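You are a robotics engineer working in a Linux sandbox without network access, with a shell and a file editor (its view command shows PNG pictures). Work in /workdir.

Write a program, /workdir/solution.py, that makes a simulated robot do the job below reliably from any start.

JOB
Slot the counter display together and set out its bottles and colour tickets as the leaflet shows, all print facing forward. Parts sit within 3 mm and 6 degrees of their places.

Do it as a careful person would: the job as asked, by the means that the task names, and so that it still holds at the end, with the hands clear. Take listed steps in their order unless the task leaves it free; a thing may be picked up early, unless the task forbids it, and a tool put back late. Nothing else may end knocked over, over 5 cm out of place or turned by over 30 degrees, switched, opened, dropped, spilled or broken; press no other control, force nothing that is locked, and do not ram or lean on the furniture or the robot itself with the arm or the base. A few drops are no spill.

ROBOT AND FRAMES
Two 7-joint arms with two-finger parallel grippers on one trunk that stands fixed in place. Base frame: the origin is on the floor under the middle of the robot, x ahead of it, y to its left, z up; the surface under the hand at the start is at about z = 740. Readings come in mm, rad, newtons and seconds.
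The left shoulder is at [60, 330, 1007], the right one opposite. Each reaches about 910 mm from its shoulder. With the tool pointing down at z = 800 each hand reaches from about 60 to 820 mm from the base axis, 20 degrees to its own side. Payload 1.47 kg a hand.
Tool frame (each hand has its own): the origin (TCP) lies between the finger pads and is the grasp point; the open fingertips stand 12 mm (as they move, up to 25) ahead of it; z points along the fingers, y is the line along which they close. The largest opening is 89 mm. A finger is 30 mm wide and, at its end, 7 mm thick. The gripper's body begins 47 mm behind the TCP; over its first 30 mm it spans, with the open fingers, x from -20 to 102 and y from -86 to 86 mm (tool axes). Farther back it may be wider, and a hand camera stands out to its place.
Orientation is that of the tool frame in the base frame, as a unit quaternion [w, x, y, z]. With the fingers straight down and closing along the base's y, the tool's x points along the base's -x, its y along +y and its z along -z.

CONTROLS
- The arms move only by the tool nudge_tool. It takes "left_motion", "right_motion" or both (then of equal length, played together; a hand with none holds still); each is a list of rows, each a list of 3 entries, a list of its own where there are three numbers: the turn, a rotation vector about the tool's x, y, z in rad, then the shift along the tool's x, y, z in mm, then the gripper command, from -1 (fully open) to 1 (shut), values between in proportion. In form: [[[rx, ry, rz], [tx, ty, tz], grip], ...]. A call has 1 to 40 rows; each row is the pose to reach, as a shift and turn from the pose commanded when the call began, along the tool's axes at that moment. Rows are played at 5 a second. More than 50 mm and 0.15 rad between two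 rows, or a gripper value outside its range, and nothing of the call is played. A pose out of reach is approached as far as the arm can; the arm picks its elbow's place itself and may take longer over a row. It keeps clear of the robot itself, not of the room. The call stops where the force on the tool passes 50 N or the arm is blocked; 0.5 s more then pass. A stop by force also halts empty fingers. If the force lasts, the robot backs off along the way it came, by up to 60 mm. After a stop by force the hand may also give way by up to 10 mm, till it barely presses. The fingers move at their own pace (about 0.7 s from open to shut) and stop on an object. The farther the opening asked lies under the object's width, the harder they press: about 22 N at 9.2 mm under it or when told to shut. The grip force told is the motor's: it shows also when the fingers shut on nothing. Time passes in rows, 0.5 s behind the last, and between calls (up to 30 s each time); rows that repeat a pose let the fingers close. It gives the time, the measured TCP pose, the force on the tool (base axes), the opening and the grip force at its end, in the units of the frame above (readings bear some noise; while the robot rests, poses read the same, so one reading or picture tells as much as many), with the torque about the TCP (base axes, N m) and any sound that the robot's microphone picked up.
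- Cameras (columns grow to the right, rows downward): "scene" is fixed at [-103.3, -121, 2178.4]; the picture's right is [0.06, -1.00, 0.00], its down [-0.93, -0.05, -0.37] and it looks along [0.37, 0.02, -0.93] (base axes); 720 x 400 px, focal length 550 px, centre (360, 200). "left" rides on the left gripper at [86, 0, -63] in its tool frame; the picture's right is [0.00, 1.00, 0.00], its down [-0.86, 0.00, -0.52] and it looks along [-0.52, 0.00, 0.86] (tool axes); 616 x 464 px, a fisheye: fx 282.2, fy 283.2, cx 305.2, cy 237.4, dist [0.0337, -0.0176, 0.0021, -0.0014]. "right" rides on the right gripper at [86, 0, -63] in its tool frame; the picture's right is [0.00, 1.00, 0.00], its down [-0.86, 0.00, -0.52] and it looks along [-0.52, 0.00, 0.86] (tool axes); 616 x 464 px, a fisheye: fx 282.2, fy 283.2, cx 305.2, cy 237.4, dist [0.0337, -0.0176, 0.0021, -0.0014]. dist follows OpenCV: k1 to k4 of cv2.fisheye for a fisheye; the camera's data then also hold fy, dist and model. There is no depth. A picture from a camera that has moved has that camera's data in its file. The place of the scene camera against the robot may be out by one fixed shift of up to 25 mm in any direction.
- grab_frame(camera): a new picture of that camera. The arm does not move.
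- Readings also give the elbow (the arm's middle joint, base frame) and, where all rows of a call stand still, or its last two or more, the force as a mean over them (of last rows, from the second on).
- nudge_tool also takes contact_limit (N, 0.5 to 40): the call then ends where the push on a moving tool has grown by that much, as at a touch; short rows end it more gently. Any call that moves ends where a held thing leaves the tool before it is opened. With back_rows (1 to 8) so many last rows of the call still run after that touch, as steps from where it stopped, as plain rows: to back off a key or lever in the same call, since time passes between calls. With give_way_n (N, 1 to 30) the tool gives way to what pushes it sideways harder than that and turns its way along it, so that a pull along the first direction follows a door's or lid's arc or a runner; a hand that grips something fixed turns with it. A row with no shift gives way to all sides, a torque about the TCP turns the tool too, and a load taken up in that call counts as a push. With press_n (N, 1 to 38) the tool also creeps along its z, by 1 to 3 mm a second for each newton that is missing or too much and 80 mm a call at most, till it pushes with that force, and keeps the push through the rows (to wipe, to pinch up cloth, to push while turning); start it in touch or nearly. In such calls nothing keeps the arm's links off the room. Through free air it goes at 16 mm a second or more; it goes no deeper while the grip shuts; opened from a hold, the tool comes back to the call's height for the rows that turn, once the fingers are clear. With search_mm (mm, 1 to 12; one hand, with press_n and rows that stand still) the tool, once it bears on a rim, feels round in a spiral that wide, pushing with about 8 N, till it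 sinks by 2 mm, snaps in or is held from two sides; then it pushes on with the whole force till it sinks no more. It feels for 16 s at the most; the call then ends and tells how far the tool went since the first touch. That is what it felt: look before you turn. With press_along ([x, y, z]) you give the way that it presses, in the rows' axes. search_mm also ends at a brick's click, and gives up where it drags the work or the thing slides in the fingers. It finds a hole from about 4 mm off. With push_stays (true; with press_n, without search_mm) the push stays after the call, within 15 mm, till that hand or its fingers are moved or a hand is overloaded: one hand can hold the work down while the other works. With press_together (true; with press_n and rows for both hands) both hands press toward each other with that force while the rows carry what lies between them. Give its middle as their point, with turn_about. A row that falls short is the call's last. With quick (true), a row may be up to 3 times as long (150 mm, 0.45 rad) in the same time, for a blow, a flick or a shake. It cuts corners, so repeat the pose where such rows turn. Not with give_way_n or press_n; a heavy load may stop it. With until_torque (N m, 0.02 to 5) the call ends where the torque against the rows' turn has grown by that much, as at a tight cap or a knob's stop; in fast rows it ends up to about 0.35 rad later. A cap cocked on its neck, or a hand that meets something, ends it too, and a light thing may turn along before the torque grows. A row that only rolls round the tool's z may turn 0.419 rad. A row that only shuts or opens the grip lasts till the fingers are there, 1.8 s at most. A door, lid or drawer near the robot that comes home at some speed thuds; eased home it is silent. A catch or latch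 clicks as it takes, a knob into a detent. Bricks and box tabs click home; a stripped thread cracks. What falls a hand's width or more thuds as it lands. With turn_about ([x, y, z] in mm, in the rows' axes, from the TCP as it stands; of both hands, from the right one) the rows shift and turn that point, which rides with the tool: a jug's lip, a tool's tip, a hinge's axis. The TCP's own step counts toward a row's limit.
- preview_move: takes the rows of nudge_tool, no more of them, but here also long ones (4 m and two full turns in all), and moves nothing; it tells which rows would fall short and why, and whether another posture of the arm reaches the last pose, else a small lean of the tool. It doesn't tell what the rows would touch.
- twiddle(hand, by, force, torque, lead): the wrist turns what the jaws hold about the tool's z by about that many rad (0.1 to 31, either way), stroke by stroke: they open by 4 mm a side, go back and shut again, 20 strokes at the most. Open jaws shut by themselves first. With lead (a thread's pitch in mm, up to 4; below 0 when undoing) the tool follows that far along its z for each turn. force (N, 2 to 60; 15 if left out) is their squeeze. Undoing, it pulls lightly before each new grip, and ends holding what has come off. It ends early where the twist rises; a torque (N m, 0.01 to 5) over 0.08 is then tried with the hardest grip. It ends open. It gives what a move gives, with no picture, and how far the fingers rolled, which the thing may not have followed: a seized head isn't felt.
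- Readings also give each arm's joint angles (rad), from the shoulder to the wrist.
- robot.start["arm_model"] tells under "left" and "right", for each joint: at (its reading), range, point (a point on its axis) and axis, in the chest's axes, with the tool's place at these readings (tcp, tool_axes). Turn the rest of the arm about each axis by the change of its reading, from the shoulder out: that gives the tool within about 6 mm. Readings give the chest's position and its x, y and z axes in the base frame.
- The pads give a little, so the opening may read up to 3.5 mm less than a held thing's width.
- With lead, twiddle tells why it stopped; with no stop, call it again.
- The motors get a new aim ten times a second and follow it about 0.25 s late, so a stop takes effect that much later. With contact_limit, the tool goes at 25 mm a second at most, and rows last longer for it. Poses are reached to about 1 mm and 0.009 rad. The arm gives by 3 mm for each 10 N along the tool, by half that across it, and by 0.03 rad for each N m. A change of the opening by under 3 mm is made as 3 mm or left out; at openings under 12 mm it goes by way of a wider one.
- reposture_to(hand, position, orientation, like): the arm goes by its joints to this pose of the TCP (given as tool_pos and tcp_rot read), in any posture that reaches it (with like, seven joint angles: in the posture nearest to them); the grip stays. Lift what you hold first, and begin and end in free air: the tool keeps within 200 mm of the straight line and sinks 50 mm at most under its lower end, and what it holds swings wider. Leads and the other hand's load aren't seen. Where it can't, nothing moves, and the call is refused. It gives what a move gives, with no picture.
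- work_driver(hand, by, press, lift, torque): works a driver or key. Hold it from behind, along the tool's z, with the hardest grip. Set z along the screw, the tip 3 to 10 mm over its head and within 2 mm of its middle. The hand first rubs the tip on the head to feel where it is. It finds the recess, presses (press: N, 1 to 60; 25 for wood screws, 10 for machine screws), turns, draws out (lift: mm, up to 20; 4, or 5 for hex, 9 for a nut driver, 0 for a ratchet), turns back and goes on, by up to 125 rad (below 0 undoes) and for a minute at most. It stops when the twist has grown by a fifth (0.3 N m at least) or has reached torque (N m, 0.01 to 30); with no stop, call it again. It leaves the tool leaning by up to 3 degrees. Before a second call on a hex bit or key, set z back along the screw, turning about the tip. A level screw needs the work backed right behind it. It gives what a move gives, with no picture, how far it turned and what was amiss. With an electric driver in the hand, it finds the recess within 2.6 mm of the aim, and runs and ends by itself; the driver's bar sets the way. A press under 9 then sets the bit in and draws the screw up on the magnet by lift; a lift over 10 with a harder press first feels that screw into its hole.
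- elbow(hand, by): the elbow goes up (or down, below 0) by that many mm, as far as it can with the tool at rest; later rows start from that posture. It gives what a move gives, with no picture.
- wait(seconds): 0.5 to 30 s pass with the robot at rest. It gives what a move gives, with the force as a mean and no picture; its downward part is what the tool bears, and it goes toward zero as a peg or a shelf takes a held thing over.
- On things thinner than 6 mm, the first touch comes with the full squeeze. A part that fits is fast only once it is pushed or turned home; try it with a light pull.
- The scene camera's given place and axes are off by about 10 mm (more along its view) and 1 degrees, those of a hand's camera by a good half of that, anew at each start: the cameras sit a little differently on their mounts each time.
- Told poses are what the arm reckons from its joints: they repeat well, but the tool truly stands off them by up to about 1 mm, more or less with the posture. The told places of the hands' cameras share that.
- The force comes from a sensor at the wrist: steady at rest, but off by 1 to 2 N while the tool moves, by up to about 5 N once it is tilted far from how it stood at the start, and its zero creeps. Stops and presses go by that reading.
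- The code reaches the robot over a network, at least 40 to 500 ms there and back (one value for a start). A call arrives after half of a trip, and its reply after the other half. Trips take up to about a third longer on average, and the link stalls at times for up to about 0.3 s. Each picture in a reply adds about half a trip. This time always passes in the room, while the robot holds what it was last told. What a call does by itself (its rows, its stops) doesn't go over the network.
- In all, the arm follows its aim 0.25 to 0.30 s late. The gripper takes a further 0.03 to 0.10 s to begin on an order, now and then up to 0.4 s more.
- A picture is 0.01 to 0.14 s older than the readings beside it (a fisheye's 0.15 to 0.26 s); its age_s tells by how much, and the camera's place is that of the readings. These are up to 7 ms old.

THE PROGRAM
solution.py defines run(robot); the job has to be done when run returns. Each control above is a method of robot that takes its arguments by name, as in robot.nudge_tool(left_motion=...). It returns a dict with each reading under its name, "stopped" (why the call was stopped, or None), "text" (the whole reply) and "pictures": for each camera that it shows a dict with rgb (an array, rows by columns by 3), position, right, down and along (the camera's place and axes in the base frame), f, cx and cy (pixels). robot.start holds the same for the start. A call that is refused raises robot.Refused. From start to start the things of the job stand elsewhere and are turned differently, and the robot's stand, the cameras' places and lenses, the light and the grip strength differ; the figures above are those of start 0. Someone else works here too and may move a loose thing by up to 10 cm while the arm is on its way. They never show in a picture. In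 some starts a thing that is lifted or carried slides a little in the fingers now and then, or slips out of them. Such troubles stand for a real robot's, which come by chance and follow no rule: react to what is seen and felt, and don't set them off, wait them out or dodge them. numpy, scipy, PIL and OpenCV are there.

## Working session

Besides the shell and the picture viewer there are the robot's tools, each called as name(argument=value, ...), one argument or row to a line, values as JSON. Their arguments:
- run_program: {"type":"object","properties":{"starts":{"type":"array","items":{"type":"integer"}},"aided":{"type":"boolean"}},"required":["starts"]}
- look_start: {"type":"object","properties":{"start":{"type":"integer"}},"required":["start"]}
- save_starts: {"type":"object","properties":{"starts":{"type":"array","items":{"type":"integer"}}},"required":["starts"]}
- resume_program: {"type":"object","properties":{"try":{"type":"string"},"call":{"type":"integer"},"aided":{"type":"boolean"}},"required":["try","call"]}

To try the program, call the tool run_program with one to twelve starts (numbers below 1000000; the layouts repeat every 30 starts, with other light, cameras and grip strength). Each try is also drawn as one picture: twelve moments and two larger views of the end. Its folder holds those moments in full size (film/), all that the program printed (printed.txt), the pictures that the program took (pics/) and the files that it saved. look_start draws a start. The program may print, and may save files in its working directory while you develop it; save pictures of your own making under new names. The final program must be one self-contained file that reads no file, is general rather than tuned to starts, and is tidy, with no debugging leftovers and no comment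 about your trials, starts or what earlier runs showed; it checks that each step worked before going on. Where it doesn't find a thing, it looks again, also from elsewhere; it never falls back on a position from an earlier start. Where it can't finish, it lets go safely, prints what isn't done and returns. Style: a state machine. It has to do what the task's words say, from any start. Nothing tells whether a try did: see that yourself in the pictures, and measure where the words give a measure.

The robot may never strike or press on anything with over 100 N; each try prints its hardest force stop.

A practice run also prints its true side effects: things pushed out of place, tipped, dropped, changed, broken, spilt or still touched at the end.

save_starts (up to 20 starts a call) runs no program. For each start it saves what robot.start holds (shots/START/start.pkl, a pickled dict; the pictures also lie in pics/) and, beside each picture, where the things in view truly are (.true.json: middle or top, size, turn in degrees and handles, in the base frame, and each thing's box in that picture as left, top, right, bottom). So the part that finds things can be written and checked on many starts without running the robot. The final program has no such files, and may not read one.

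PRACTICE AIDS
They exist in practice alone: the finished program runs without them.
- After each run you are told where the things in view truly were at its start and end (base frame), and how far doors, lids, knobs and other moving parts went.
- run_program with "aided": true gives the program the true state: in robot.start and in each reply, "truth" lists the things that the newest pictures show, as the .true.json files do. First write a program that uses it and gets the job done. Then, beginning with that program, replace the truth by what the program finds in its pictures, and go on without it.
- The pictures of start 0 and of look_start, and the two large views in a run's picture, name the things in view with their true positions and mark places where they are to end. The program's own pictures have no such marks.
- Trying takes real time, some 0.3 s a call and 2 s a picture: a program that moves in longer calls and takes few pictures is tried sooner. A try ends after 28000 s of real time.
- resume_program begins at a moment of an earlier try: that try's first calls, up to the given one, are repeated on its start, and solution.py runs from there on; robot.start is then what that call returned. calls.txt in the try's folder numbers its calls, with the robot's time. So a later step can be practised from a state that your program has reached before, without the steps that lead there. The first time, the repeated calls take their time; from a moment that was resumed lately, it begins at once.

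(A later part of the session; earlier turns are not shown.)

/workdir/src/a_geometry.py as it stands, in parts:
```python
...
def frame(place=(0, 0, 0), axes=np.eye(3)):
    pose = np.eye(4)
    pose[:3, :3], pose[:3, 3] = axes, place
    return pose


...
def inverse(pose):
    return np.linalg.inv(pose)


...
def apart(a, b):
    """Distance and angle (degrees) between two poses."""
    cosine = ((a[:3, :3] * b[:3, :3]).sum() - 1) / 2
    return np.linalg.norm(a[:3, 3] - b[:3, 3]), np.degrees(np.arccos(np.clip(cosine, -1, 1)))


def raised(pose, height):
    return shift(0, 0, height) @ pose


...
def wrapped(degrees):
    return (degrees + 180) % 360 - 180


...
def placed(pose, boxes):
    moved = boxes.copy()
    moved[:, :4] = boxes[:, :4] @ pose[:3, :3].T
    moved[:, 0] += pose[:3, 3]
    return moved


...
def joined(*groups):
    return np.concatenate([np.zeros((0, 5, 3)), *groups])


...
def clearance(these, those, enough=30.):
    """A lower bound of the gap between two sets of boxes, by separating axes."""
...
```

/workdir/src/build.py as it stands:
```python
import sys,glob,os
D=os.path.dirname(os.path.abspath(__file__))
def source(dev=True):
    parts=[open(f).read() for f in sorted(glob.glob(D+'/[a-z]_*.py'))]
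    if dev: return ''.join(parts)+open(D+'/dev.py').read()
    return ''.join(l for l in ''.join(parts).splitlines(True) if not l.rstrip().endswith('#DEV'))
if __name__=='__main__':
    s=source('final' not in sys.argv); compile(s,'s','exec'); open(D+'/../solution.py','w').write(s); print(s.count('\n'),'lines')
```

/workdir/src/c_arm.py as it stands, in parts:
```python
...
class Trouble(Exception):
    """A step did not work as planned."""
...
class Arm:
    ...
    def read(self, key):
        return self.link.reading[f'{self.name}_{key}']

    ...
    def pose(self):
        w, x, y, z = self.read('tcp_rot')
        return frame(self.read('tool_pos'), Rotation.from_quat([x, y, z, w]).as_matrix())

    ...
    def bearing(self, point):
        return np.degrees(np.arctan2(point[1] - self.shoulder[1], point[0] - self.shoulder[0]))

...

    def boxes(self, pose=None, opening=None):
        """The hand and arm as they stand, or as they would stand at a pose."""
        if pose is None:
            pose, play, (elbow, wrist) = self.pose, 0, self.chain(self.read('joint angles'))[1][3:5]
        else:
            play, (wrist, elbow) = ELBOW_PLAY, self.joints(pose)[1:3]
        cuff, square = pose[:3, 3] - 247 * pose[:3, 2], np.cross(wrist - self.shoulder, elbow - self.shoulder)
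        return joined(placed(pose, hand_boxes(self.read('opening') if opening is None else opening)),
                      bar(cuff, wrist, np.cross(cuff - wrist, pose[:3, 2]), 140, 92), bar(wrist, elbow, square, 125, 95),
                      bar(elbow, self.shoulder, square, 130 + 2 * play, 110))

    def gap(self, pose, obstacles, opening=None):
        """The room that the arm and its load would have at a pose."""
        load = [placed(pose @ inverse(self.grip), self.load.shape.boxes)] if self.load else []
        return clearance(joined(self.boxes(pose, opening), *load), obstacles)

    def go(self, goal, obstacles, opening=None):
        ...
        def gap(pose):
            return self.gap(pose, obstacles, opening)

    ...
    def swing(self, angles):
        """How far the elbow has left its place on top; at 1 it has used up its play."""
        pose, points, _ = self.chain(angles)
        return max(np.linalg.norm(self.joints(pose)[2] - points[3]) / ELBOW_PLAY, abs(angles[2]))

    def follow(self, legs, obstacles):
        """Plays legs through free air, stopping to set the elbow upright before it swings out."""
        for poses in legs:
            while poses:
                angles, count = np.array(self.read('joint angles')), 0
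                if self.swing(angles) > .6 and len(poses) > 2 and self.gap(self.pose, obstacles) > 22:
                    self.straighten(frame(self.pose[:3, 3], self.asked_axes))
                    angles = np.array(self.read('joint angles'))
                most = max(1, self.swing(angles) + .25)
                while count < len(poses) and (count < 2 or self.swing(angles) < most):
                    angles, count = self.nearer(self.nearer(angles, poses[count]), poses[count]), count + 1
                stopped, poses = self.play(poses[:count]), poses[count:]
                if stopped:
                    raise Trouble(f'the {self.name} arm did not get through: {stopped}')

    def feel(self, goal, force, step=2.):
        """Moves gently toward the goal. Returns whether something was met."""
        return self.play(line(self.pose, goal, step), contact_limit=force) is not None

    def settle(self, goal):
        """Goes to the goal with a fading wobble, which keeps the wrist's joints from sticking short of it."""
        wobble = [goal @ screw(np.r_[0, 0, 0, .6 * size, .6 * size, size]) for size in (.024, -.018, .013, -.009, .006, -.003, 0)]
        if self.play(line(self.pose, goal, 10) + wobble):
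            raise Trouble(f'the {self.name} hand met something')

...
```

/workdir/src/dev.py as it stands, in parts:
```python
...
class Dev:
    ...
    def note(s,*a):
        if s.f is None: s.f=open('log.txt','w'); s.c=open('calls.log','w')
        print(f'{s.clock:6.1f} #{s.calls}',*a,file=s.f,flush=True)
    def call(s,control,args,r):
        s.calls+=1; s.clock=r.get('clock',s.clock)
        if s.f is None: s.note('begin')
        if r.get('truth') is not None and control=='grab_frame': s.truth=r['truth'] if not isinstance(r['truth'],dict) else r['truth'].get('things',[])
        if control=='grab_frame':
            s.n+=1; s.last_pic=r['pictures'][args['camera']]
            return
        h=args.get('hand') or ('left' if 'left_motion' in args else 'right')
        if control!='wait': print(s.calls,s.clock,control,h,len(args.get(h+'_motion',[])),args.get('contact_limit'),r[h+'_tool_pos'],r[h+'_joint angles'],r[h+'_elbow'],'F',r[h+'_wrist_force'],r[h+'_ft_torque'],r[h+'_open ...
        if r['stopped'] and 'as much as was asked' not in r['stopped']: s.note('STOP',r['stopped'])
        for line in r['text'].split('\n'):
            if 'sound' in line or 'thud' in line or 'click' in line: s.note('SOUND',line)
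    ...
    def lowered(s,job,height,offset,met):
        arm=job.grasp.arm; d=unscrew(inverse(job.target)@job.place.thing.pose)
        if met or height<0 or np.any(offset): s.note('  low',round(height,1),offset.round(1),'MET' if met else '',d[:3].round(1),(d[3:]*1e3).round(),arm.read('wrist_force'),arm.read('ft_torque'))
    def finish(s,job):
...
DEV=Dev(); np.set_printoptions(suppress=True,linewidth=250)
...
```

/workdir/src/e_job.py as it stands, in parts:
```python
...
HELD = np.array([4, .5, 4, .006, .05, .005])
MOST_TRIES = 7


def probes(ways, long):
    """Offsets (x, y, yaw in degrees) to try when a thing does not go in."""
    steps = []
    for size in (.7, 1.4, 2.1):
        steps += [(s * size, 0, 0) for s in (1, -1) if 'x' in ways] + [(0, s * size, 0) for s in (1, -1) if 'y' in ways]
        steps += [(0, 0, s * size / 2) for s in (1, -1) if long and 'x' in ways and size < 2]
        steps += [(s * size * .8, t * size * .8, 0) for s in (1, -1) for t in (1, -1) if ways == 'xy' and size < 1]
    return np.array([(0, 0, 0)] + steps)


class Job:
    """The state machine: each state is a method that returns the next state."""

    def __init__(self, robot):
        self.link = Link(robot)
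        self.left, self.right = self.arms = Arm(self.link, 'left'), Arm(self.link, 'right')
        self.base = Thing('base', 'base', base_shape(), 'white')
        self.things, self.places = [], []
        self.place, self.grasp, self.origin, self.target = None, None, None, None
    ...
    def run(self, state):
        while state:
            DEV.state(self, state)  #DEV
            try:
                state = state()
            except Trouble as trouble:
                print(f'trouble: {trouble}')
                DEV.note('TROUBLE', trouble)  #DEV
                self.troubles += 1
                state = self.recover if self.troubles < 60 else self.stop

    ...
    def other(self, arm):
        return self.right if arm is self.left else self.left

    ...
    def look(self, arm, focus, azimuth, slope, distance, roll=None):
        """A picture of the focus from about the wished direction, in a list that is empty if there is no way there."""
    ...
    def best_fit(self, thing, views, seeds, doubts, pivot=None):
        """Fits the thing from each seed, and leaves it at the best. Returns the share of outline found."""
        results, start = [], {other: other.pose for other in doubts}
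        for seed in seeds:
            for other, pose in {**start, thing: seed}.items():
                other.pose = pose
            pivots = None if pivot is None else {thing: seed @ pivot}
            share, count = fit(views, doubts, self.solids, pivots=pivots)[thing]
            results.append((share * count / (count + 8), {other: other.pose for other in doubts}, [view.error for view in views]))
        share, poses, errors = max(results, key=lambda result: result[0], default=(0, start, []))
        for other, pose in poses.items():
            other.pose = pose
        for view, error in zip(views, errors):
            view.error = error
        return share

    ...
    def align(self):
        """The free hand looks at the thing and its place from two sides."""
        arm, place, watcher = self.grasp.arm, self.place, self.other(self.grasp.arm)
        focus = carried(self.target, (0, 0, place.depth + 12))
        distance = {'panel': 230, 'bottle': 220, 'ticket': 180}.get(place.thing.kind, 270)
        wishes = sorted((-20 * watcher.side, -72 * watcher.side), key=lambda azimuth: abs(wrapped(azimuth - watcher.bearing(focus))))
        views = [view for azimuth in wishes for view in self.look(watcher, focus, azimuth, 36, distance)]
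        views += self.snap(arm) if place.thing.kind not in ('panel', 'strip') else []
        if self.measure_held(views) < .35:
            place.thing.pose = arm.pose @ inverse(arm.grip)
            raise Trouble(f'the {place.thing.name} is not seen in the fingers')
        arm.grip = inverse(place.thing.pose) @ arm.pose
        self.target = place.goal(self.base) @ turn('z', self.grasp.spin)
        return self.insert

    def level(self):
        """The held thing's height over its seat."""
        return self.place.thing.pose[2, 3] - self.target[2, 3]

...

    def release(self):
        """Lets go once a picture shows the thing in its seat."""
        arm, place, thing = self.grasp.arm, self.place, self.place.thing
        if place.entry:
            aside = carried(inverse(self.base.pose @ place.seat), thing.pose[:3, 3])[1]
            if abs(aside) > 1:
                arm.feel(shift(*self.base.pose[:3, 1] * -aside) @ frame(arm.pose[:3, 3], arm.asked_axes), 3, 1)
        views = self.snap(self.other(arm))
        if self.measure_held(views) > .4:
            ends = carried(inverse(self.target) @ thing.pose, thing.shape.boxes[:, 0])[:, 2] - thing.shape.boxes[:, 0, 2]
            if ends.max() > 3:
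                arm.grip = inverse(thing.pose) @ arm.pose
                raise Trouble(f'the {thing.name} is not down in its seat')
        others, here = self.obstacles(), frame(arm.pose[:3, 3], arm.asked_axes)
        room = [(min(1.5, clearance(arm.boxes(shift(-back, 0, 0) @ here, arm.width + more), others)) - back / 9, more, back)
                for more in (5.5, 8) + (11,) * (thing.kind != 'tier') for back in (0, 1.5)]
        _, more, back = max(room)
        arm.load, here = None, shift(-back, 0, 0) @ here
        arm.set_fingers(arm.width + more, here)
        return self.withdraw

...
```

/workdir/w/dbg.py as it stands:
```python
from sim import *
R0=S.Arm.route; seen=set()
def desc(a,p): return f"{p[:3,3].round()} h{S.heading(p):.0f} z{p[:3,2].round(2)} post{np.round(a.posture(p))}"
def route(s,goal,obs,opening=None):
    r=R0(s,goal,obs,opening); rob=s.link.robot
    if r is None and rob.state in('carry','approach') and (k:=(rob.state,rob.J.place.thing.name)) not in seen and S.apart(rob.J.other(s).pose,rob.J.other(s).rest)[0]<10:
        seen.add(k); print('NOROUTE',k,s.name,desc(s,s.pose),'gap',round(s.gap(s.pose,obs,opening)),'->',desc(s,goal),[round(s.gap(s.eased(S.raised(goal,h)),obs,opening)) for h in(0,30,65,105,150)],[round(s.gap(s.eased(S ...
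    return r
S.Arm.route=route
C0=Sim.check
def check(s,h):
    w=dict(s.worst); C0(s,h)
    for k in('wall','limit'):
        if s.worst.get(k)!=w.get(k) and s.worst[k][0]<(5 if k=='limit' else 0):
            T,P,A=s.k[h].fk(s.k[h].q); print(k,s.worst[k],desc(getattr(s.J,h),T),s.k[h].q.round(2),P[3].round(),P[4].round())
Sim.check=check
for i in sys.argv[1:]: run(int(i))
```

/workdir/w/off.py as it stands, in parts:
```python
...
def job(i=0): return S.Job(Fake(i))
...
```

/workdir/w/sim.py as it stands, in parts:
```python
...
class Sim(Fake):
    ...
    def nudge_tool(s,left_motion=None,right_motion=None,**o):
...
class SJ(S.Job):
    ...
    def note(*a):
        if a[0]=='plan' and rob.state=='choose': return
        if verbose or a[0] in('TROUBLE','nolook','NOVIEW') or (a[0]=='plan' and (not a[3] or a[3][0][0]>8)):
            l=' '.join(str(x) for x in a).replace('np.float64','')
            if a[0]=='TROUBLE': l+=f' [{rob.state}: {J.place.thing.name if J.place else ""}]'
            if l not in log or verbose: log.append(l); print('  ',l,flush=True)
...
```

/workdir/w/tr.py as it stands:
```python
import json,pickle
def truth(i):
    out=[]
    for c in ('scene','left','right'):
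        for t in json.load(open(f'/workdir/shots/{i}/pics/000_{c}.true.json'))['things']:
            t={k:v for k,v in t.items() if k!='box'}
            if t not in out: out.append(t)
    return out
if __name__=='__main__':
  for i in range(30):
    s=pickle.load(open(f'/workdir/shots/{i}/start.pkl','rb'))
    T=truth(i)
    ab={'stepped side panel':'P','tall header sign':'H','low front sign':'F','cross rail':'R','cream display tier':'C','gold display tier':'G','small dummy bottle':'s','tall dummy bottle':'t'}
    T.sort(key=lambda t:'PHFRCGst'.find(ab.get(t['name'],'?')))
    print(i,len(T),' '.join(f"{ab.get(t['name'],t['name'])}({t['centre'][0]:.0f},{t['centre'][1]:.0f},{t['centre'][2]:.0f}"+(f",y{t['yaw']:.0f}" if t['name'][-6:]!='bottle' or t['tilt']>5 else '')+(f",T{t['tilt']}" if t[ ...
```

```bash
cd /workdir; python - <<'E'
p='src/c_arm.py'; s=open(p).read()
s=s.replace('''    def gap(self, pose, obstacles, opening=None):
        """The room that the arm and its load would have at a pose."""
        load = [placed(pose @ inverse(self.grip), self.load.shape.boxes)] if self.load else []
        return clearance(joined(self.boxes(pose, opening), *load), obstacles)
''','''    def gap(self, pose, obstacles, opening=None, some=slice(None)):
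        """The room that the arm, or some of its boxes, and its load would have at a pose."""
        load = [placed(pose @ inverse(self.grip), self.load.shape.boxes)] if self.load else []
        return clearance(joined(self.boxes(pose, opening)[some], *load), obstacles)
''')
s=s.replace("if self.swing(angles) > .6 and len(poses) > 2 and self.gap(self.pose, obstacles) > 22:","if self.swing(angles) > .6 and self.gap(self.pose, obstacles, some=slice(-2)) > 20:")
s=s.replace("while count < len(poses) and (count < 2 or self.swing(angles) < most):","while count < len(poses) and (not count or self.swing(angles) < most):").replace("most = max(1, self.swing(angles) + .25)","most = max(.85, self.swing(angles) + .2)")
open(p,'w').write(s)
p='w/dbg.py'; s=open(p).read()
s=s.replace("rob.state in('carry','approach') and","rob.state!='align' and").replace(" and S.apart(rob.J.other(s).pose,rob.J.other(s).rest)[0]<10","").replace("opening=None","opening")
open(p,'w').write(s)
E
cd w; export OMP_NUM_THREADS=1; (python dbg.py 6 > /tmp/a.txt &  python dbg.py 8 > /tmp/b.txt; wait); cat /tmp/a.txt /tmp/b.txt | cut -c1-300
```

```text
   plan gold tier 64 [((12.3), 'left', [-19.0, -26.0, 30.0], 93, 90, 0, 0)]
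L6 [582. 145.] undone [] troubles 0 clock 1596 cpu 65 sw 72 54 (18, 2) {}
   plan right side panel 90 [((10.5), 'left', [-12.0, 0.0, 87.0], 180, 180, 40, 0)]
   plan gold tier 32 [((12.3), 'left', [-19.0, 26.0, 30.0], 90, 90, 0, 0)]
NOROUTE ('approach', 'small blue bottle') right [ 428. -112.  888.] h-30 z[ 0.85 -0.49 -0.17] post[341.  83.  82. 205.] gap 18 -> [ 325. -330. 1117.] h180 z[ 0.  0. -1.] post[404.   0.  94. 180.] [30, 30, 30, 30, 30] [18, 15, -3, 17, 22]
   TROUBLE the right hand has no clear way back [approach: small blue bottle]
L8 [632. 145.] undone [] troubles 1 clock 1552 cpu 72 sw 85 41 (12, 1) {'limit': (8, 'left', 'amber ticket', 'approach')}
```

```bash
cd /workdir; cat > solution.py <<'E'
import numpy as np
def show(tag,r,h='left'): print(tag,r['clock'],r[h+'_tool_pos'],r[h+'_tcp_rot'],r[h+'_wrist_force'],r[h+'_ft_torque'],r['stopped'],'|',[l for l in r['text'].split('\n') if ':' not in l[:28] or 'search' in l])
def run(robot):
    show('start',robot.start)
    Z=[0,0,0]
    for k,(dy,n) in enumerate(((0,4),(1.2,4),(-1.5,8))):
        r=robot.nudge_tool(left_motion=[[Z,Z,1]]*2,press_n=n,search_mm=3); show('search',r)
        z=r['left_tool_pos'][2]
        up=robot.start['left_tool_pos'][2]+3-z
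        r=robot.nudge_tool(left_motion=[[Z,[0,0,-up/2],1],[Z,[0,0,-up],1],[Z,[0,dy,-up],1]]); show('up',r)
        r=robot.nudge_tool(left_motion=[[Z,[0,0,i],1] for i in range(1,6)],contact_limit=2.5); show('down',r)
E
```

```text
(no output)
```

resume_program(
  try="runs/013_start0",
  call=243,
)

```text
start 0: the program ran to its end; ended at 524 s after 9 calls; force stops 0; side effects: display header is still touched; picture: runs/015_start0/film.png
truly, at the start (base frame, mm): stepped side panel middle [552.0, -175.0, 819.0], turned -90.0 degrees; stepped side panel middle [552.0, -221.0, 819.0], turned -90.0 degrees; tall header sign middle [625.0, 285.0, 828.0], turned -90.0 degrees; low front sign middle [590.0, 285.0, 770.0], turned -90.0 degrees; cross rail middle [552.0, 285.0, 764.0], turned -90.0 degrees; cross rail middle [514.0, 285.0, 764.0], turned -90.0 degrees; cream display tier middle [448.0, 285.0, 754.0], turned -90.0 degrees; small dummy bottle middle [436.0, -205.0, 800.0], turned 144.0 degrees; small dummy bottle middle [358.0, -181.0, 800.0], turned -90.0 degrees; small dummy bottle middle [499.0, -267.0, 800.0], turned 12.0 degrees; small dummy bottle middle [334.0, -17.0, 800.0], turned 128.0 degrees; gold display tier middle [366.0, 285.0, 754.0], turned -90.0 degrees; tall dummy bottle middle [409.0, -408.0, 812.0], turned -12.0 degrees; tall dummy bottle middle [626.0, -328.0, 812.0], turned -16.0 degrees; tall dummy bottle middle [490.0, -390.0, 812.0], turned 96.0 degrees; tall dummy bottle middle [348.0, -301.0, 812.0], turned -115.0 degrees
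truly, at the end (base frame, mm): stepped side panel middle [542.0, 108.0, 825.0], turned -90.0 degrees; stepped side panel middle [542.0, -116.0, 825.0], turned -90.0 degrees; tall header sign middle [516.0, 281.0, 843.0], turned -90.0 degrees; low front sign middle [590.0, 285.0, 770.0], turned -90.0 degrees; cross rail middle [581.0, -4.0, 820.0], turned -90.0 degrees; cross rail middle [521.0, -4.0, 784.0], turned -90.0 degrees; cream display tier middle [448.0, 285.0, 754.0], turned -90.0 degrees; small dummy bottle middle [436.0, -205.0, 800.0], turned 144.0 degrees; small dummy bottle middle [358.0, -181.0, 800.0], turned -90.0 degrees; small dummy bottle middle [499.0, -267.0, 800.0], turned 12.0 degrees; small dummy bottle middle [334.0, -17.0, 800.0], turned 128.0 degrees; gold display tier middle [366.0, 285.0, 754.0], turned -90.0 degrees; tall dummy bottle middle [409.0, -408.0, 812.0], turned -12.0 degrees; tall dummy bottle middle [626.0, -328.0, 812.0], turned -16.0 degrees; tall dummy bottle middle [490.0, -390.0, 812.0], turned 96.0 degrees; tall dummy bottle middle [348.0, -301.0, 812.0], turned -115.0 degrees
ain, or is held from two sides; the commanded pose is now the measured one']
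up 489.1 [515.1, 284.9, 907.2] [-0.007, -0.707, 0.707, -0.004] [0.1, 0.7, -2.2] [-0.1, 0.0, 0.01] None | ["left joints allow a turn about the tool's z of: [1.571, -4.538]"]
down 490.9 [515.3, 284.8, 902.4] [-0.007, -0.707, 0.707, -0.004] [0.1, 0.6, -2.0] [-0.09, 0.0, 0.01] None | ["left joints allow a turn about the tool's z of: [1.571, -4.538]"]
search 509.4 [513.9, 284.3, 892.5] [-0.008, -0.703, 0.711, -0.003] [-0.1, 4.5, 1.2] [-0.07, -0.02, 0.26] None | ["left joints allow a turn about the tool's z of: [1.571, -4.538]", 'the left tool went since the first touch: [-1.6, -0.7, -0.4]']
up 510.7 [513.4, 282.4, 906.3] [-0.008, -0.703, 0.711, -0.003] [-0.2, 0.8, -2.0] [-0.11, -0.04, 0.02] None | ["left joints allow a turn about the tool's z of: [1.396, -4.538]"]
down 512.6 [513.5, 282.6, 903.5] [-0.009, -0.703, 0.711, -0.004] [0.0, 0.9, -2.0] [-0.15, 0.0, 0.02] stopped in row 5 (left hand): the force on the tool changed by as much as was asked; the commanded pose now lies on the row's line, as far along as the tool got | ["left joints allow a turn about the tool's z of: [1.396, -4.538]", "stopped in row 5 (left hand): the force on the tool changed by as much as was asked; the commanded pose now lies on the row's line, as far along as the tool got"]
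search 520.8 [514.9, 279.8, 896.7] [0.01, 0.71, -0.705, 0.005] [-0.1, 0.9, -2.3] [-0.24, 0.04, -0.07] stopped in row 2 (left hand): it sank and bears again, or is held from two sides; the commanded pose is now the measured one | ["left joints allow a turn about the tool's z of: [1.571, -4.538]", 'the left tool went since the first touch: [-0.3, -2.9, -6.3]', 'stopped in row 2 (left hand): it sank and bears again, or is held from two sides; the commanded pose is now the measured one']
up 522.1 [516.6, 280.3, 908.1] [0.009, 0.711, -0.703, 0.006] [0.2, 0.9, -2.3] [-0.15, 0.01, 0.01] None | ["left joints allow a turn about the tool's z of: [1.571, -4.538]"]
down 523.7 [516.7, 280.3, 906.2] [0.009, 0.71, -0.704, 0.005] [0.0, 0.8, -1.8] [-0.12, -0.01, 0.01] stopped in row 5 (left hand): the force on the tool changed by as much as was asked; the commanded pose now lies on the row's line, as far along as the tool got | ["left joints allow a turn about the tool's z of: [1.571, -4.538]", "stopped in row 5 (left hand): the force on the tool changed by as much as was asked; the commanded pose now lies on the row's line, as far along as the tool got"]
```

```bash
cd /workdir; cut -c1-260 runs/015_start0/printed.txt | sed 's/"left joints allow[^"]*",\?//'
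```

```text
start 482.2 [515.0, 287.1, 904.4] [0.007, 0.707, -0.707, 0.003] [0.3, 0.4, -2.0] [-0.05, -0.01, 0.0] stopped in row 4 (left hand): the force on the tool changed by as much as was asked; the commanded pose now lies on the row's line, as far along as the tool go
search 487.9 [514.8, 284.9, 892.8] [-0.007, -0.707, 0.707, -0.004] [0.1, 0.6, -1.8] [-0.09, 0.01, 0.01] stopped in row 2 (left hand): it sank and bears again, or is held from two sides; the commanded pose is now the measured one | ["left joints allow a turn ab
up 489.1 [515.1, 284.9, 907.2] [-0.007, -0.707, 0.707, -0.004] [0.1, 0.7, -2.2] [-0.1, 0.0, 0.01] None | []
down 490.9 [515.3, 284.8, 902.4] [-0.007, -0.707, 0.707, -0.004] [0.1, 0.6, -2.0] [-0.09, 0.0, 0.01] None | []
search 509.4 [513.9, 284.3, 892.5] [-0.008, -0.703, 0.711, -0.003] [-0.1, 4.5, 1.2] [-0.07, -0.02, 0.26] None | [ 'the left tool went since the first touch: [-1.6, -0.7, -0.4]']
up 510.7 [513.4, 282.4, 906.3] [-0.008, -0.703, 0.711, -0.003] [-0.2, 0.8, -2.0] [-0.11, -0.04, 0.02] None | []
down 512.6 [513.5, 282.6, 903.5] [-0.009, -0.703, 0.711, -0.004] [0.0, 0.9, -2.0] [-0.15, 0.0, 0.02] stopped in row 5 (left hand): the force on the tool changed by as much as was asked; the commanded pose now lies on the row's line, as far along as the tool go
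search 520.8 [514.9, 279.8, 896.7] [0.01, 0.71, -0.705, 0.005] [-0.1, 0.9, -2.3] [-0.24, 0.04, -0.07] stopped in row 2 (left hand): it sank and bears again, or is held from two sides; the commanded pose is now the measured one | ["left joints allow a turn abou
up 522.1 [516.6, 280.3, 908.1] [0.009, 0.711, -0.703, 0.006] [0.2, 0.9, -2.3] [-0.15, 0.01, 0.01] None | []
down 523.7 [516.7, 280.3, 906.2] [0.009, 0.71, -0.704, 0.005] [0.0, 0.8, -1.8] [-0.12, -0.01, 0.01] stopped in row 5 (left hand): the force on the tool changed by as much as was asked; the commanded pose now lies on the row's line, as far along as the tool got
```

```bash
cd /workdir; python - <<'E'
p='src/e_job.py'; s=open(p).read()
a=s.index("def probes("); b=s.index("class Job:")
s=s[:a]+'''def probes(ways):
    """Offsets (x, y) to try when a thing does not go in."""
    steps = [(0, 0)]
    for size in (.7, 1.4, 2.1):
        steps += [(s * size, 0) for s in (1, -1) if 'x' in ways] + [(0, s * size) for s in (1, -1) if 'y' in ways]
        steps += [(s * size * .8, t * size * .8) for s in (1, -1) for t in (1, -1) if ways == 'xy' and size < 1]
    return np.array(steps + [(3, 0), (-3, 0)] * (ways == 'x'))


'''+s[b:]
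a=s.index("    def level(self)"); b=s.index("    def release(self)")
s=s[:a]+'''    def stand(self):
        """Where the held thing's foot is from its seat."""
        return self.place.thing.pose[:3, 3] - self.target[:3, 3]

    def lower(self, offset, height, force, step):
        """Steers the held thing's foot to a point over its seat. Returns whether it met something."""
        arm = self.grasp.arm
        axes = (self.target @ arm.grip)[:3, :3]
        lever = axes @ arm.asked_axes.T @ (arm.pose - self.place.thing.pose)[:3, 3]
        met = arm.feel(frame(self.target[:3, 3] + [*offset, height] + lever, axes), force, step)
        DEV.lowered(self, height, offset, met)  #DEV
        return met

    def wriggle(self, offset):
        """Finds the way on for a thing that has caught on an edge. Returns the offset that lets it pass."""
        caught = self.stand()[2]
        ways = min(self.place.stages or [(0, 'xy')], key=lambda stage: abs(stage[0] - caught))[1]
        for probe in probes(ways):
            there = offset + probe
            if probe.any() and ways == 'x':
                self.lower(self.stand()[:2], caught - .7, 6, 1)
                self.lower(there, caught - .7, 5, .4)
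                there = np.array([self.stand()[0], offset[1]])
            elif probe.any():
                self.lower(self.stand()[:2], caught + 1.8, 8, 2)
                self.lower(there, caught + 1.2, 8, 2)
            if not self.lower(there, caught - 3.5, 2.5 if probe.any() else 4, .9) or self.stand()[2] < max(SEAT_PLAY, caught - 2):
                return there
        raise Trouble(f'the {self.place.thing.name} does not go in')

    def insert(self):
        """Feels the thing down into its seat."""
        arm, place, offset = self.grasp.arm, self.place, np.zeros(2)
        arm.settle(raised(self.target @ arm.grip, place.depth + 9))
        marks = [(place.depth + 5, 2)]
        for height, _ in [*place.stages, (0, '')]:
            marks += [(height + 2, 2.5), (height - 2.5, .9)]
        for height, step in marks:
            while height < self.stand()[2] - .5 and self.lower(offset, height, 2.5, step):
                if self.stand()[2] < SEAT_PLAY:
                    return self.release
                offset = self.wriggle(offset)
        if not self.lower(offset, -5, 2.5, .9):
            raise Trouble(f'nothing bears the {place.thing.name}')
        return self.release

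'''+s[b:]
s=s.replace("MOST_TRIES = 7","MOST_TRIES, SEAT_PLAY = 7, 1.7")
s=s.replace("        wishes = sorted((-20 * watcher.side, -72 * watcher.side), key=lambda azimuth: abs(wrapped(azimuth - watcher.bearing(focus))))\n        views = [view for azimuth in wishes for view in self.look(watcher, focus, azimuth, 36, distance)]",
"        views = [view for azimuth in (-72, -20) for view in self.look(watcher, focus, azimuth * watcher.side, 36, distance)]")
s=s.replace("""            results.append((share * count / (count + 8), {other""","""            results.append((share * count / (count + 8) - .06 * bool(results), {other""")
s=s.replace("                print(f'trouble: {trouble}')\n                DEV","                DEV")
open(p,'w').write(s)
p='src/dev.py'; s=open(p).read()
s=s.replace("if met or height<0 or np.any(offset): s.note('  low',round(height,1),offset.round(1),'MET' if met else '',d[:3].round(1),(d[3:]*1e3).round(),arm.read('wrist_force'),arm.read('ft_torque'))","if met or height<0: s.note('  low',round(height,1),offset.round(1),'MET' if met else '',job.stand().round(1),(d[3:]*1e3).round())")
s=s.replace("s.note('STOP',r['stopped'])","s.note('STOP',r['stopped'][:100])").replace("print(f'{s.clock:6.1f} #{s.calls}',*a,","print(f'{s.clock:4.0f} #{s.calls}',*[str(x).replace('np.float64','') for x in a],")
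open(p,'w').write(s)
E
cd w; OMP_NUM_THREADS=1 python sim.py 0 | tail -2; cd ..; python src/build.py
```

```text
   plan gold tier 56 [((13.0), 'left', [-19.0, -26.0, 30.0], 90, 90, 0, 0)]
L0 [532.  -5.] undone [] troubles 0 clock 1749 cpu 60 sw 86 101 (9, 1) {}
1621 lines
```

run_program(
  starts=[0,1,3,6,7,8],
  aided=true,
)

```text
start 0: the program ran to its end; ended at 2189 s after 1282 calls; force stops 0; side effects: none; picture: runs/016_start0/film.png
truly, at the start (base frame, mm): stepped side panel middle [552.0, -175.0, 819.0], turned -90.0 degrees; stepped side panel middle [552.0, -221.0, 819.0], turned -90.0 degrees; tall header sign middle [625.0, 285.0, 828.0], turned -90.0 degrees; low front sign middle [590.0, 285.0, 770.0], turned -90.0 degrees; cross rail middle [552.0, 285.0, 764.0], turned -90.0 degrees; cross rail middle [514.0, 285.0, 764.0], turned -90.0 degrees; cream display tier middle [448.0, 285.0, 754.0], turned -90.0 degrees; small dummy bottle middle [436.0, -205.0, 800.0], turned 144.0 degrees; small dummy bottle middle [358.0, -181.0, 800.0], turned -90.0 degrees; small dummy bottle middle [499.0, -267.0, 800.0], turned 12.0 degrees; small dummy bottle middle [334.0, -17.0, 800.0], turned 128.0 degrees; gold display tier middle [366.0, 285.0, 754.0], turned -90.0 degrees; tall dummy bottle middle [409.0, -408.0, 812.0], turned -12.0 degrees; tall dummy bottle middle [626.0, -328.0, 812.0], turned -16.0 degrees; tall dummy bottle middle [490.0, -390.0, 812.0], turned 96.0 degrees; tall dummy bottle middle [348.0, -301.0, 812.0], turned -115.0 degrees
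truly, at the end (base frame, mm): stepped side panel middle [542.0, 108.0, 825.0], turned -90.0 degrees; stepped side panel middle [542.0, -116.0, 825.0], turned -90.0 degrees; tall header sign middle [609.0, -4.0, 930.0], turned -90.0 degrees; low front sign middle [472.0, -4.0, 790.0], turned -90.0 degrees; cross rail middle [581.0, -5.0, 820.0], turned -90.0 degrees; cross rail middle [521.0, -4.0, 784.0], turned -90.0 degrees; cream display tier middle [504.0, -5.0, 806.0], turned -90.0 degrees; small dummy bottle middle [504.0, 73.0, 856.0], turned 144.0 degrees; small dummy bottle middle [504.0, 21.0, 856.0], turned -90.0 degrees; small dummy bottle middle [505.0, -30.0, 856.0], turned 11.0 degrees; small dummy bottle middle [505.0, -82.0, 856.0], turned 127.0 degrees; gold display tier middle [564.0, -4.0, 842.0], turned -90.0 degrees; tall dummy bottle middle [565.0, 74.0, 904.0], turned -12.0 degrees; tall dummy bottle middle [564.0, 22.0, 904.0], turned -16.0 degrees; tall dummy bottle middle [565.0, -30.0, 904.0], turned 95.0 degrees; tall dummy bottle middle [564.0, -82.0, 904.0], turned -117.0 degrees
the display is complete

start 1: the program ran to its end; ended at 1738 s after 889 calls; force stops 0; side effects: none; picture: runs/016_start1/film.png
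truly, at the start (base frame, mm): stepped side panel middle [702.0, -75.0, 819.0], turned -90.0 degrees; stepped side panel middle [702.0, -121.0, 819.0], turned -90.0 degrees; tall header sign middle [775.0, 385.0, 828.0], turned -90.0 degrees; low front sign middle [740.0, 385.0, 770.0], turned -90.0 degrees; cross rail middle [702.0, 385.0, 764.0], turned -90.0 degrees; cross rail middle [664.0, 385.0, 764.0], turned -90.0 degrees; cream display tier middle [598.0, 385.0, 754.0], turned -90.0 degrees; small dummy bottle middle [557.0, 16.0, 800.0], turned -98.0 degrees; small dummy bottle middle [501.0, -65.0, 800.0], turned -100.0 degrees; small dummy bottle middle [564.0, -302.0, 800.0], turned -31.0 degrees; small dummy bottle middle [779.0, -312.0, 800.0], turned 55.0 degrees; gold display tier middle [509.0, 395.0, 754.0], turned -84.0 degrees; tall dummy bottle middle [677.0, -272.0, 812.0], turned -135.0 degrees; tall dummy bottle middle [742.0, -193.0, 812.0], turned -90.0 degrees; tall dummy bottle middle [563.0, -189.0, 812.0], turned -114.0 degrees; tall dummy bottle middle [585.0, -412.0, 758.0], turned 172.0 degrees
truly, at the end (base frame, mm): stepped side panel middle [693.0, -17.0, 825.0], turned -91.0 degrees; stepped side panel middle [694.0, 207.0, 825.0], turned -91.0 degrees; tall header sign middle [760.0, 94.0, 930.0], turned -90.0 degrees; low front sign middle [624.0, 95.0, 790.0], turned -90.0 degrees; cross rail middle [733.0, 94.0, 820.0], turned -90.0 degrees; cross rail middle [674.0, 95.0, 784.0], turned -90.0 degrees; cream display tier middle [598.0, 385.0, 754.0], turned -90.0 degrees; small dummy bottle middle [557.0, 16.0, 800.0], turned -98.0 degrees; small dummy bottle middle [501.0, -65.0, 800.0], turned -100.0 degrees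; small dummy bottle middle [564.0, -302.0, 800.0], turned -31.0 degrees; small dummy bottle middle [779.0, -312.0, 800.0], turned 55.0 degrees; gold display tier middle [717.0, 94.0, 842.0], turned -90.0 degrees; tall dummy bottle middle [718.0, 172.0, 904.0], turned -165.0 degrees; tall dummy bottle middle [717.0, 121.0, 904.0], turned -90.0 degrees; tall dummy bottle middle [717.0, 68.0, 904.0], turned -129.0 degrees; tall dummy bottle middle [585.0, -412.0, 758.0], turned 172.0 degrees
the cream tier was not found
the amber ticket was not found
not done: cream tier, tall black bottle, small amber bottle, small blue bottle, small white bottle, small black bottle, amber ticket, white ticket, black ticket

start 3: the program ran to its end; ended at 2166 s after 1148 calls; force stops 0; side effects: pressed on wallx- with the arm or base; picture: runs/016_start3/film.png
truly, at the start (base frame, mm): stepped side panel middle [652.0, -25.0, 819.0], turned -90.0 degrees; stepped side panel middle [652.0, -71.0, 819.0], turned -90.0 degrees; tall header sign middle [726.0, 435.0, 828.0], turned -90.0 degrees; low front sign middle [690.0, 435.0, 770.0], turned -90.0 degrees; cross rail middle [652.0, 435.0, 764.0], turned -90.0 degrees; cross rail middle [614.0, 435.0, 764.0], turned -90.0 degrees; cream display tier middle [808.0, 368.0, 746.0], turned 89.0 degrees; small dummy bottle middle [524.0, -31.0, 800.0], turned -90.0 degrees; small dummy bottle middle [468.0, -77.0, 800.0], turned -103.0 degrees; small dummy bottle middle [619.0, -207.0, 800.0], turned 66.0 degrees; small dummy bottle middle [452.0, -191.0, 800.0], turned 39.0 degrees; gold display tier middle [466.0, 435.0, 754.0], turned -90.0 degrees; tall dummy bottle middle [706.0, -293.0, 812.0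], turned 23.0 degrees; tall dummy bottle middle [657.0, -132.0, 812.0], turned 35.0 degrees; tall dummy bottle middle [560.0, -164.0, 812.0], turned -176.0 degrees; tall dummy bottle middle [734.0, -218.0, 812.0], turned -108.0 degrees
truly, at the end (base frame, mm): stepped side panel middle [642.0, 257.0, 825.0], turned -90.0 degrees; stepped side panel middle [642.0, 33.0, 825.0], turned -90.0 degrees; tall header sign middle [709.0, 146.0, 930.0], turned -90.0 degrees; low front sign middle [573.0, 146.0, 790.0], turned -90.0 degrees; cross rail middle [682.0, 145.0, 820.0], turned -90.0 degrees; cross rail middle [623.0, 145.0, 784.0], turned -90.0 degrees; cream display tier middle [809.0, 368.0, 746.0], turned 89.0 degrees; small dummy bottle middle [524.0, -31.0, 800.0], turned -90.0 degrees; small dummy bottle middle [468.0, -77.0, 800.0], turned -104.0 degrees; small dummy bottle middle [619.0, -207.0, 800.0], turned 66.0 degrees; small dummy bottle middle [452.0, -191.0, 800.0], turned 39.0 degrees; gold display tier middle [665.0, 145.0, 842.0], turned -90.0 degrees; tall dummy bottle middle [666.0, 222.0, 904.0], turned 8.0 degrees; tall dummy bottle middle [666.0, 171.0, 904.0], turned 35.0 degrees; tall dummy bottle middle [666.0, 119.0, 904.0], turned -177.0 degrees; tall dummy bottle middle [666.0, 67.0, 904.0], turned -108.0 degrees
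not done: cream tier, small amber bottle, small blue bottle, small white bottle, small black bottle

start 6: the program ran to its end; ended at 1971 s after 1112 calls; force stops 0; side effects: none; picture: runs/016_start6/film.png
truly, at the start (base frame, mm): stepped side panel middle [602.0, -25.0, 819.0], turned -90.0 degrees; stepped side panel middle [602.0, -71.0, 819.0], turned -90.0 degrees; tall header sign middle [676.0, 435.0, 828.0], turned -90.0 degrees; low front sign middle [640.0, 435.0, 770.0], turned -90.0 degrees; cross rail middle [602.0, 435.0, 764.0], turned -90.0 degrees; cross rail middle [564.0, 435.0, 764.0], turned -90.0 degrees; cream display tier middle [498.0, 435.0, 754.0], turned -90.0 degrees; small dummy bottle middle [474.0, -31.0, 800.0], turned -90.0 degrees; small dummy bottle middle [408.0, -31.0, 800.0], turned -90.0 degrees; small dummy bottle middle [671.0, -261.0, 800.0], turned -71.0 degrees; small dummy bottle middle [505.0, -249.0, 800.0], turned -139.0 degrees; gold display tier middle [372.0, 215.0, 754.0], turned -87.0 degrees; tall dummy bottle middle [610.0, -227.0, 812.0], turned 31.0 degrees; tall dummy bottle middle [684.0, -115.0, 812.0], turned 62.0 degrees; tall dummy bottle middle [373.0, -155.0, 812.0], turned 57.0 degrees; tall dummy bottle middle [407.0, -220.0, 812.0], turned -157.0 degrees
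truly, at the end (base frame, mm): stepped side panel middle [592.0, 257.0, 825.0], turned -90.0 degrees; stepped side panel middle [592.0, 33.0, 825.0], turned -90.0 degrees; tall header sign middle [659.0, 145.0, 930.0], turned -90.0 degrees; low front sign middle [522.0, 145.0, 790.0], turned -90.0 degrees; cross rail middle [632.0, 145.0, 820.0], turned -90.0 degrees; cross rail middle [572.0, 145.0, 784.0], turned -90.0 degrees; cream display tier middle [555.0, 145.0, 806.0], turned -90.0 degrees; small dummy bottle middle [555.0, 223.0, 856.0], turned -90.0 degrees; small dummy bottle middle [555.0, 170.0, 856.0], turned -90.0 degrees; small dummy bottle middle [556.0, 119.0, 856.0], turned -71.0 degrees; small dummy bottle middle [555.0, 67.0, 856.0], turned -140.0 degrees; gold display tier middle [615.0, 145.0, 842.0], turned -90.0 degrees; tall dummy bottle middle [615.0, 224.0, 904.0], turned 31.0 degrees; tall dummy bottle middle [685.0, -115.0, 812.0], turned 61.0 degrees; tall dummy bottle middle [615.0, 120.0, 904.0], turned 57.0 degrees; tall dummy bottle middle [615.0, 67.0, 904.0], turned -156.0 degrees
not done: tall blue bottle

start 7: the program ran to its end; ended at 2011 s after 1245 calls; force stops 0; side effects: none; picture: runs/016_start7/film.png
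truly, at the start (base frame, mm): stepped side panel middle [502.0, -75.0, 819.0], turned -90.0 degrees; stepped side panel middle [502.0, -121.0, 819.0], turned -90.0 degrees; tall header sign middle [575.0, 385.0, 828.0], turned -90.0 degrees; low front sign middle [540.0, 385.0, 770.0], turned -90.0 degrees; cross rail middle [502.0, 385.0, 764.0], turned -90.0 degrees; cross rail middle [464.0, 385.0, 764.0], turned -90.0 degrees; cream display tier middle [398.0, 385.0, 754.0], turned -90.0 degrees; small dummy bottle middle [374.0, -81.0, 800.0], turned -90.0 degrees; small dummy bottle middle [308.0, -81.0, 800.0], turned -90.0 degrees; small dummy bottle middle [288.0, 82.0, 800.0], turned -79.0 degrees; small dummy bottle middle [358.0, -193.0, 800.0], turned -10.0 degrees; gold display tier middle [316.0, 385.0, 754.0], turned -90.0 degrees; tall dummy bottle middle [358.0, -301.0, 812.0], turned 92.0 degrees; tall dummy bottle middle [566.0, -172.0, 812.0], turned -117.0 degrees; tall dummy bottle middle [296.0, -222.0, 812.0], turned 88.0 degrees; tall dummy bottle middle [515.0, -261.0, 812.0], turned 27.0 degrees
truly, at the end (base frame, mm): stepped side panel middle [491.0, 207.0, 825.0], turned -90.0 degrees; stepped side panel middle [492.0, -17.0, 825.0], turned -90.0 degrees; tall header sign middle [559.0, 95.0, 930.0], turned -90.0 degrees; low front sign middle [422.0, 94.0, 790.0], turned -90.0 degrees; cross rail middle [532.0, 96.0, 820.0], turned -90.0 degrees; cross rail middle [471.0, 95.0, 784.0], turned -90.0 degrees; cream display tier middle [455.0, 94.0, 806.0], turned -90.0 degrees; small dummy bottle middle [455.0, 172.0, 856.0], turned -90.0 degrees; small dummy bottle middle [455.0, 121.0, 856.0], turned -90.0 degrees; small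 dummy bottle middle [455.0, 69.0, 856.0], turned -79.0 degrees; small dummy bottle middle [454.0, 17.0, 856.0], turned -10.0 degrees; gold display tier middle [316.0, 385.0, 754.0], turned -90.0 degrees; tall dummy bottle middle [358.0, -301.0, 812.0], turned 92.0 degrees; tall dummy bottle middle [566.0, -172.0, 812.0], turned -117.0 degrees; tall dummy bottle middle [296.0, -222.0, 812.0], turned 88.0 degrees; tall dummy bottle middle [515.0, -261.0, 812.0], turned 27.0 degrees
not done: gold tier, tall amber bottle, tall blue bottle, tall white bottle, tall black bottle, blue ticket, black ticket

start 8: the program ran to its end; ended at 1697 s after 997 calls; force stops 0; side effects: none; picture: runs/016_start8/film.png
truly, at the start (base frame, mm): stepped side panel middle [652.0, -25.0, 819.0], turned -90.0 degrees; stepped side panel middle [652.0, -71.0, 819.0], turned -90.0 degrees; tall header sign middle [725.0, 435.0, 828.0], turned -90.0 degrees; low front sign middle [690.0, 435.0, 770.0], turned -90.0 degrees; cross rail middle [652.0, 435.0, 764.0], turned -90.0 degrees; cross rail middle [614.0, 435.0, 764.0], turned -90.0 degrees; cream display tier middle [548.0, 435.0, 754.0], turned -90.0 degrees; small dummy bottle middle [528.0, -49.0, 800.0], turned 11.0 degrees; small dummy bottle middle [462.0, -3.0, 800.0], turned -48.0 degrees; small dummy bottle middle [597.0, -348.0, 756.0], turned 0.0 degrees; small dummy bottle middle [523.0, -150.0, 800.0], turned -58.0 degrees; gold display tier middle [466.0, 435.0, 754.0], turned -90.0 degrees; tall dummy bottle middle [439.0, -212.0, 812.0], turned -116.0 degrees; tall dummy bottle middle [655.0, -119.0, 812.0], turned 35.0 degrees; tall dummy bottle middle [509.0, -231.0, 812.0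], turned -25.0 degrees; tall dummy bottle middle [742.0, -250.0, 812.0], turned 83.0 degrees
truly, at the end (base frame, mm): stepped side panel middle [641.0, 257.0, 825.0], turned -90.0 degrees; stepped side panel middle [641.0, 33.0, 825.0], turned -90.0 degrees; tall header sign middle [708.0, 145.0, 930.0], turned -90.0 degrees; low front sign middle [571.0, 145.0, 790.0], turned -90.0 degrees; cross rail middle [681.0, 145.0, 820.0], turned -90.0 degrees; cross rail middle [621.0, 145.0, 784.0], turned -90.0 degrees; cream display tier middle [604.0, 145.0, 806.0], turned -90.0 degrees; small dummy bottle middle [604.0, 223.0, 856.0], turned 10.0 degrees; small dummy bottle middle [604.0, 171.0, 856.0], turned -49.0 degrees; small dummy bottle middle [597.0, -348.0, 756.0], turned 0.0 degrees; small dummy bottle middle [604.0, 66.0, 856.0], turned -56.0 degrees; gold display tier middle [664.0, 145.0, 842.0], turned -90.0 degrees; tall dummy bottle middle [665.0, 223.0, 904.0], turned -116.0 degrees; tall dummy bottle middle [664.0, 171.0, 904.0], turned 34.0 degrees; tall dummy bottle middle [664.0, 118.0, 904.0], turned -24.0 degrees; tall dummy bottle middle [664.0, 66.0, 904.0], turned 83.0 degrees
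not done: small white bottle
```

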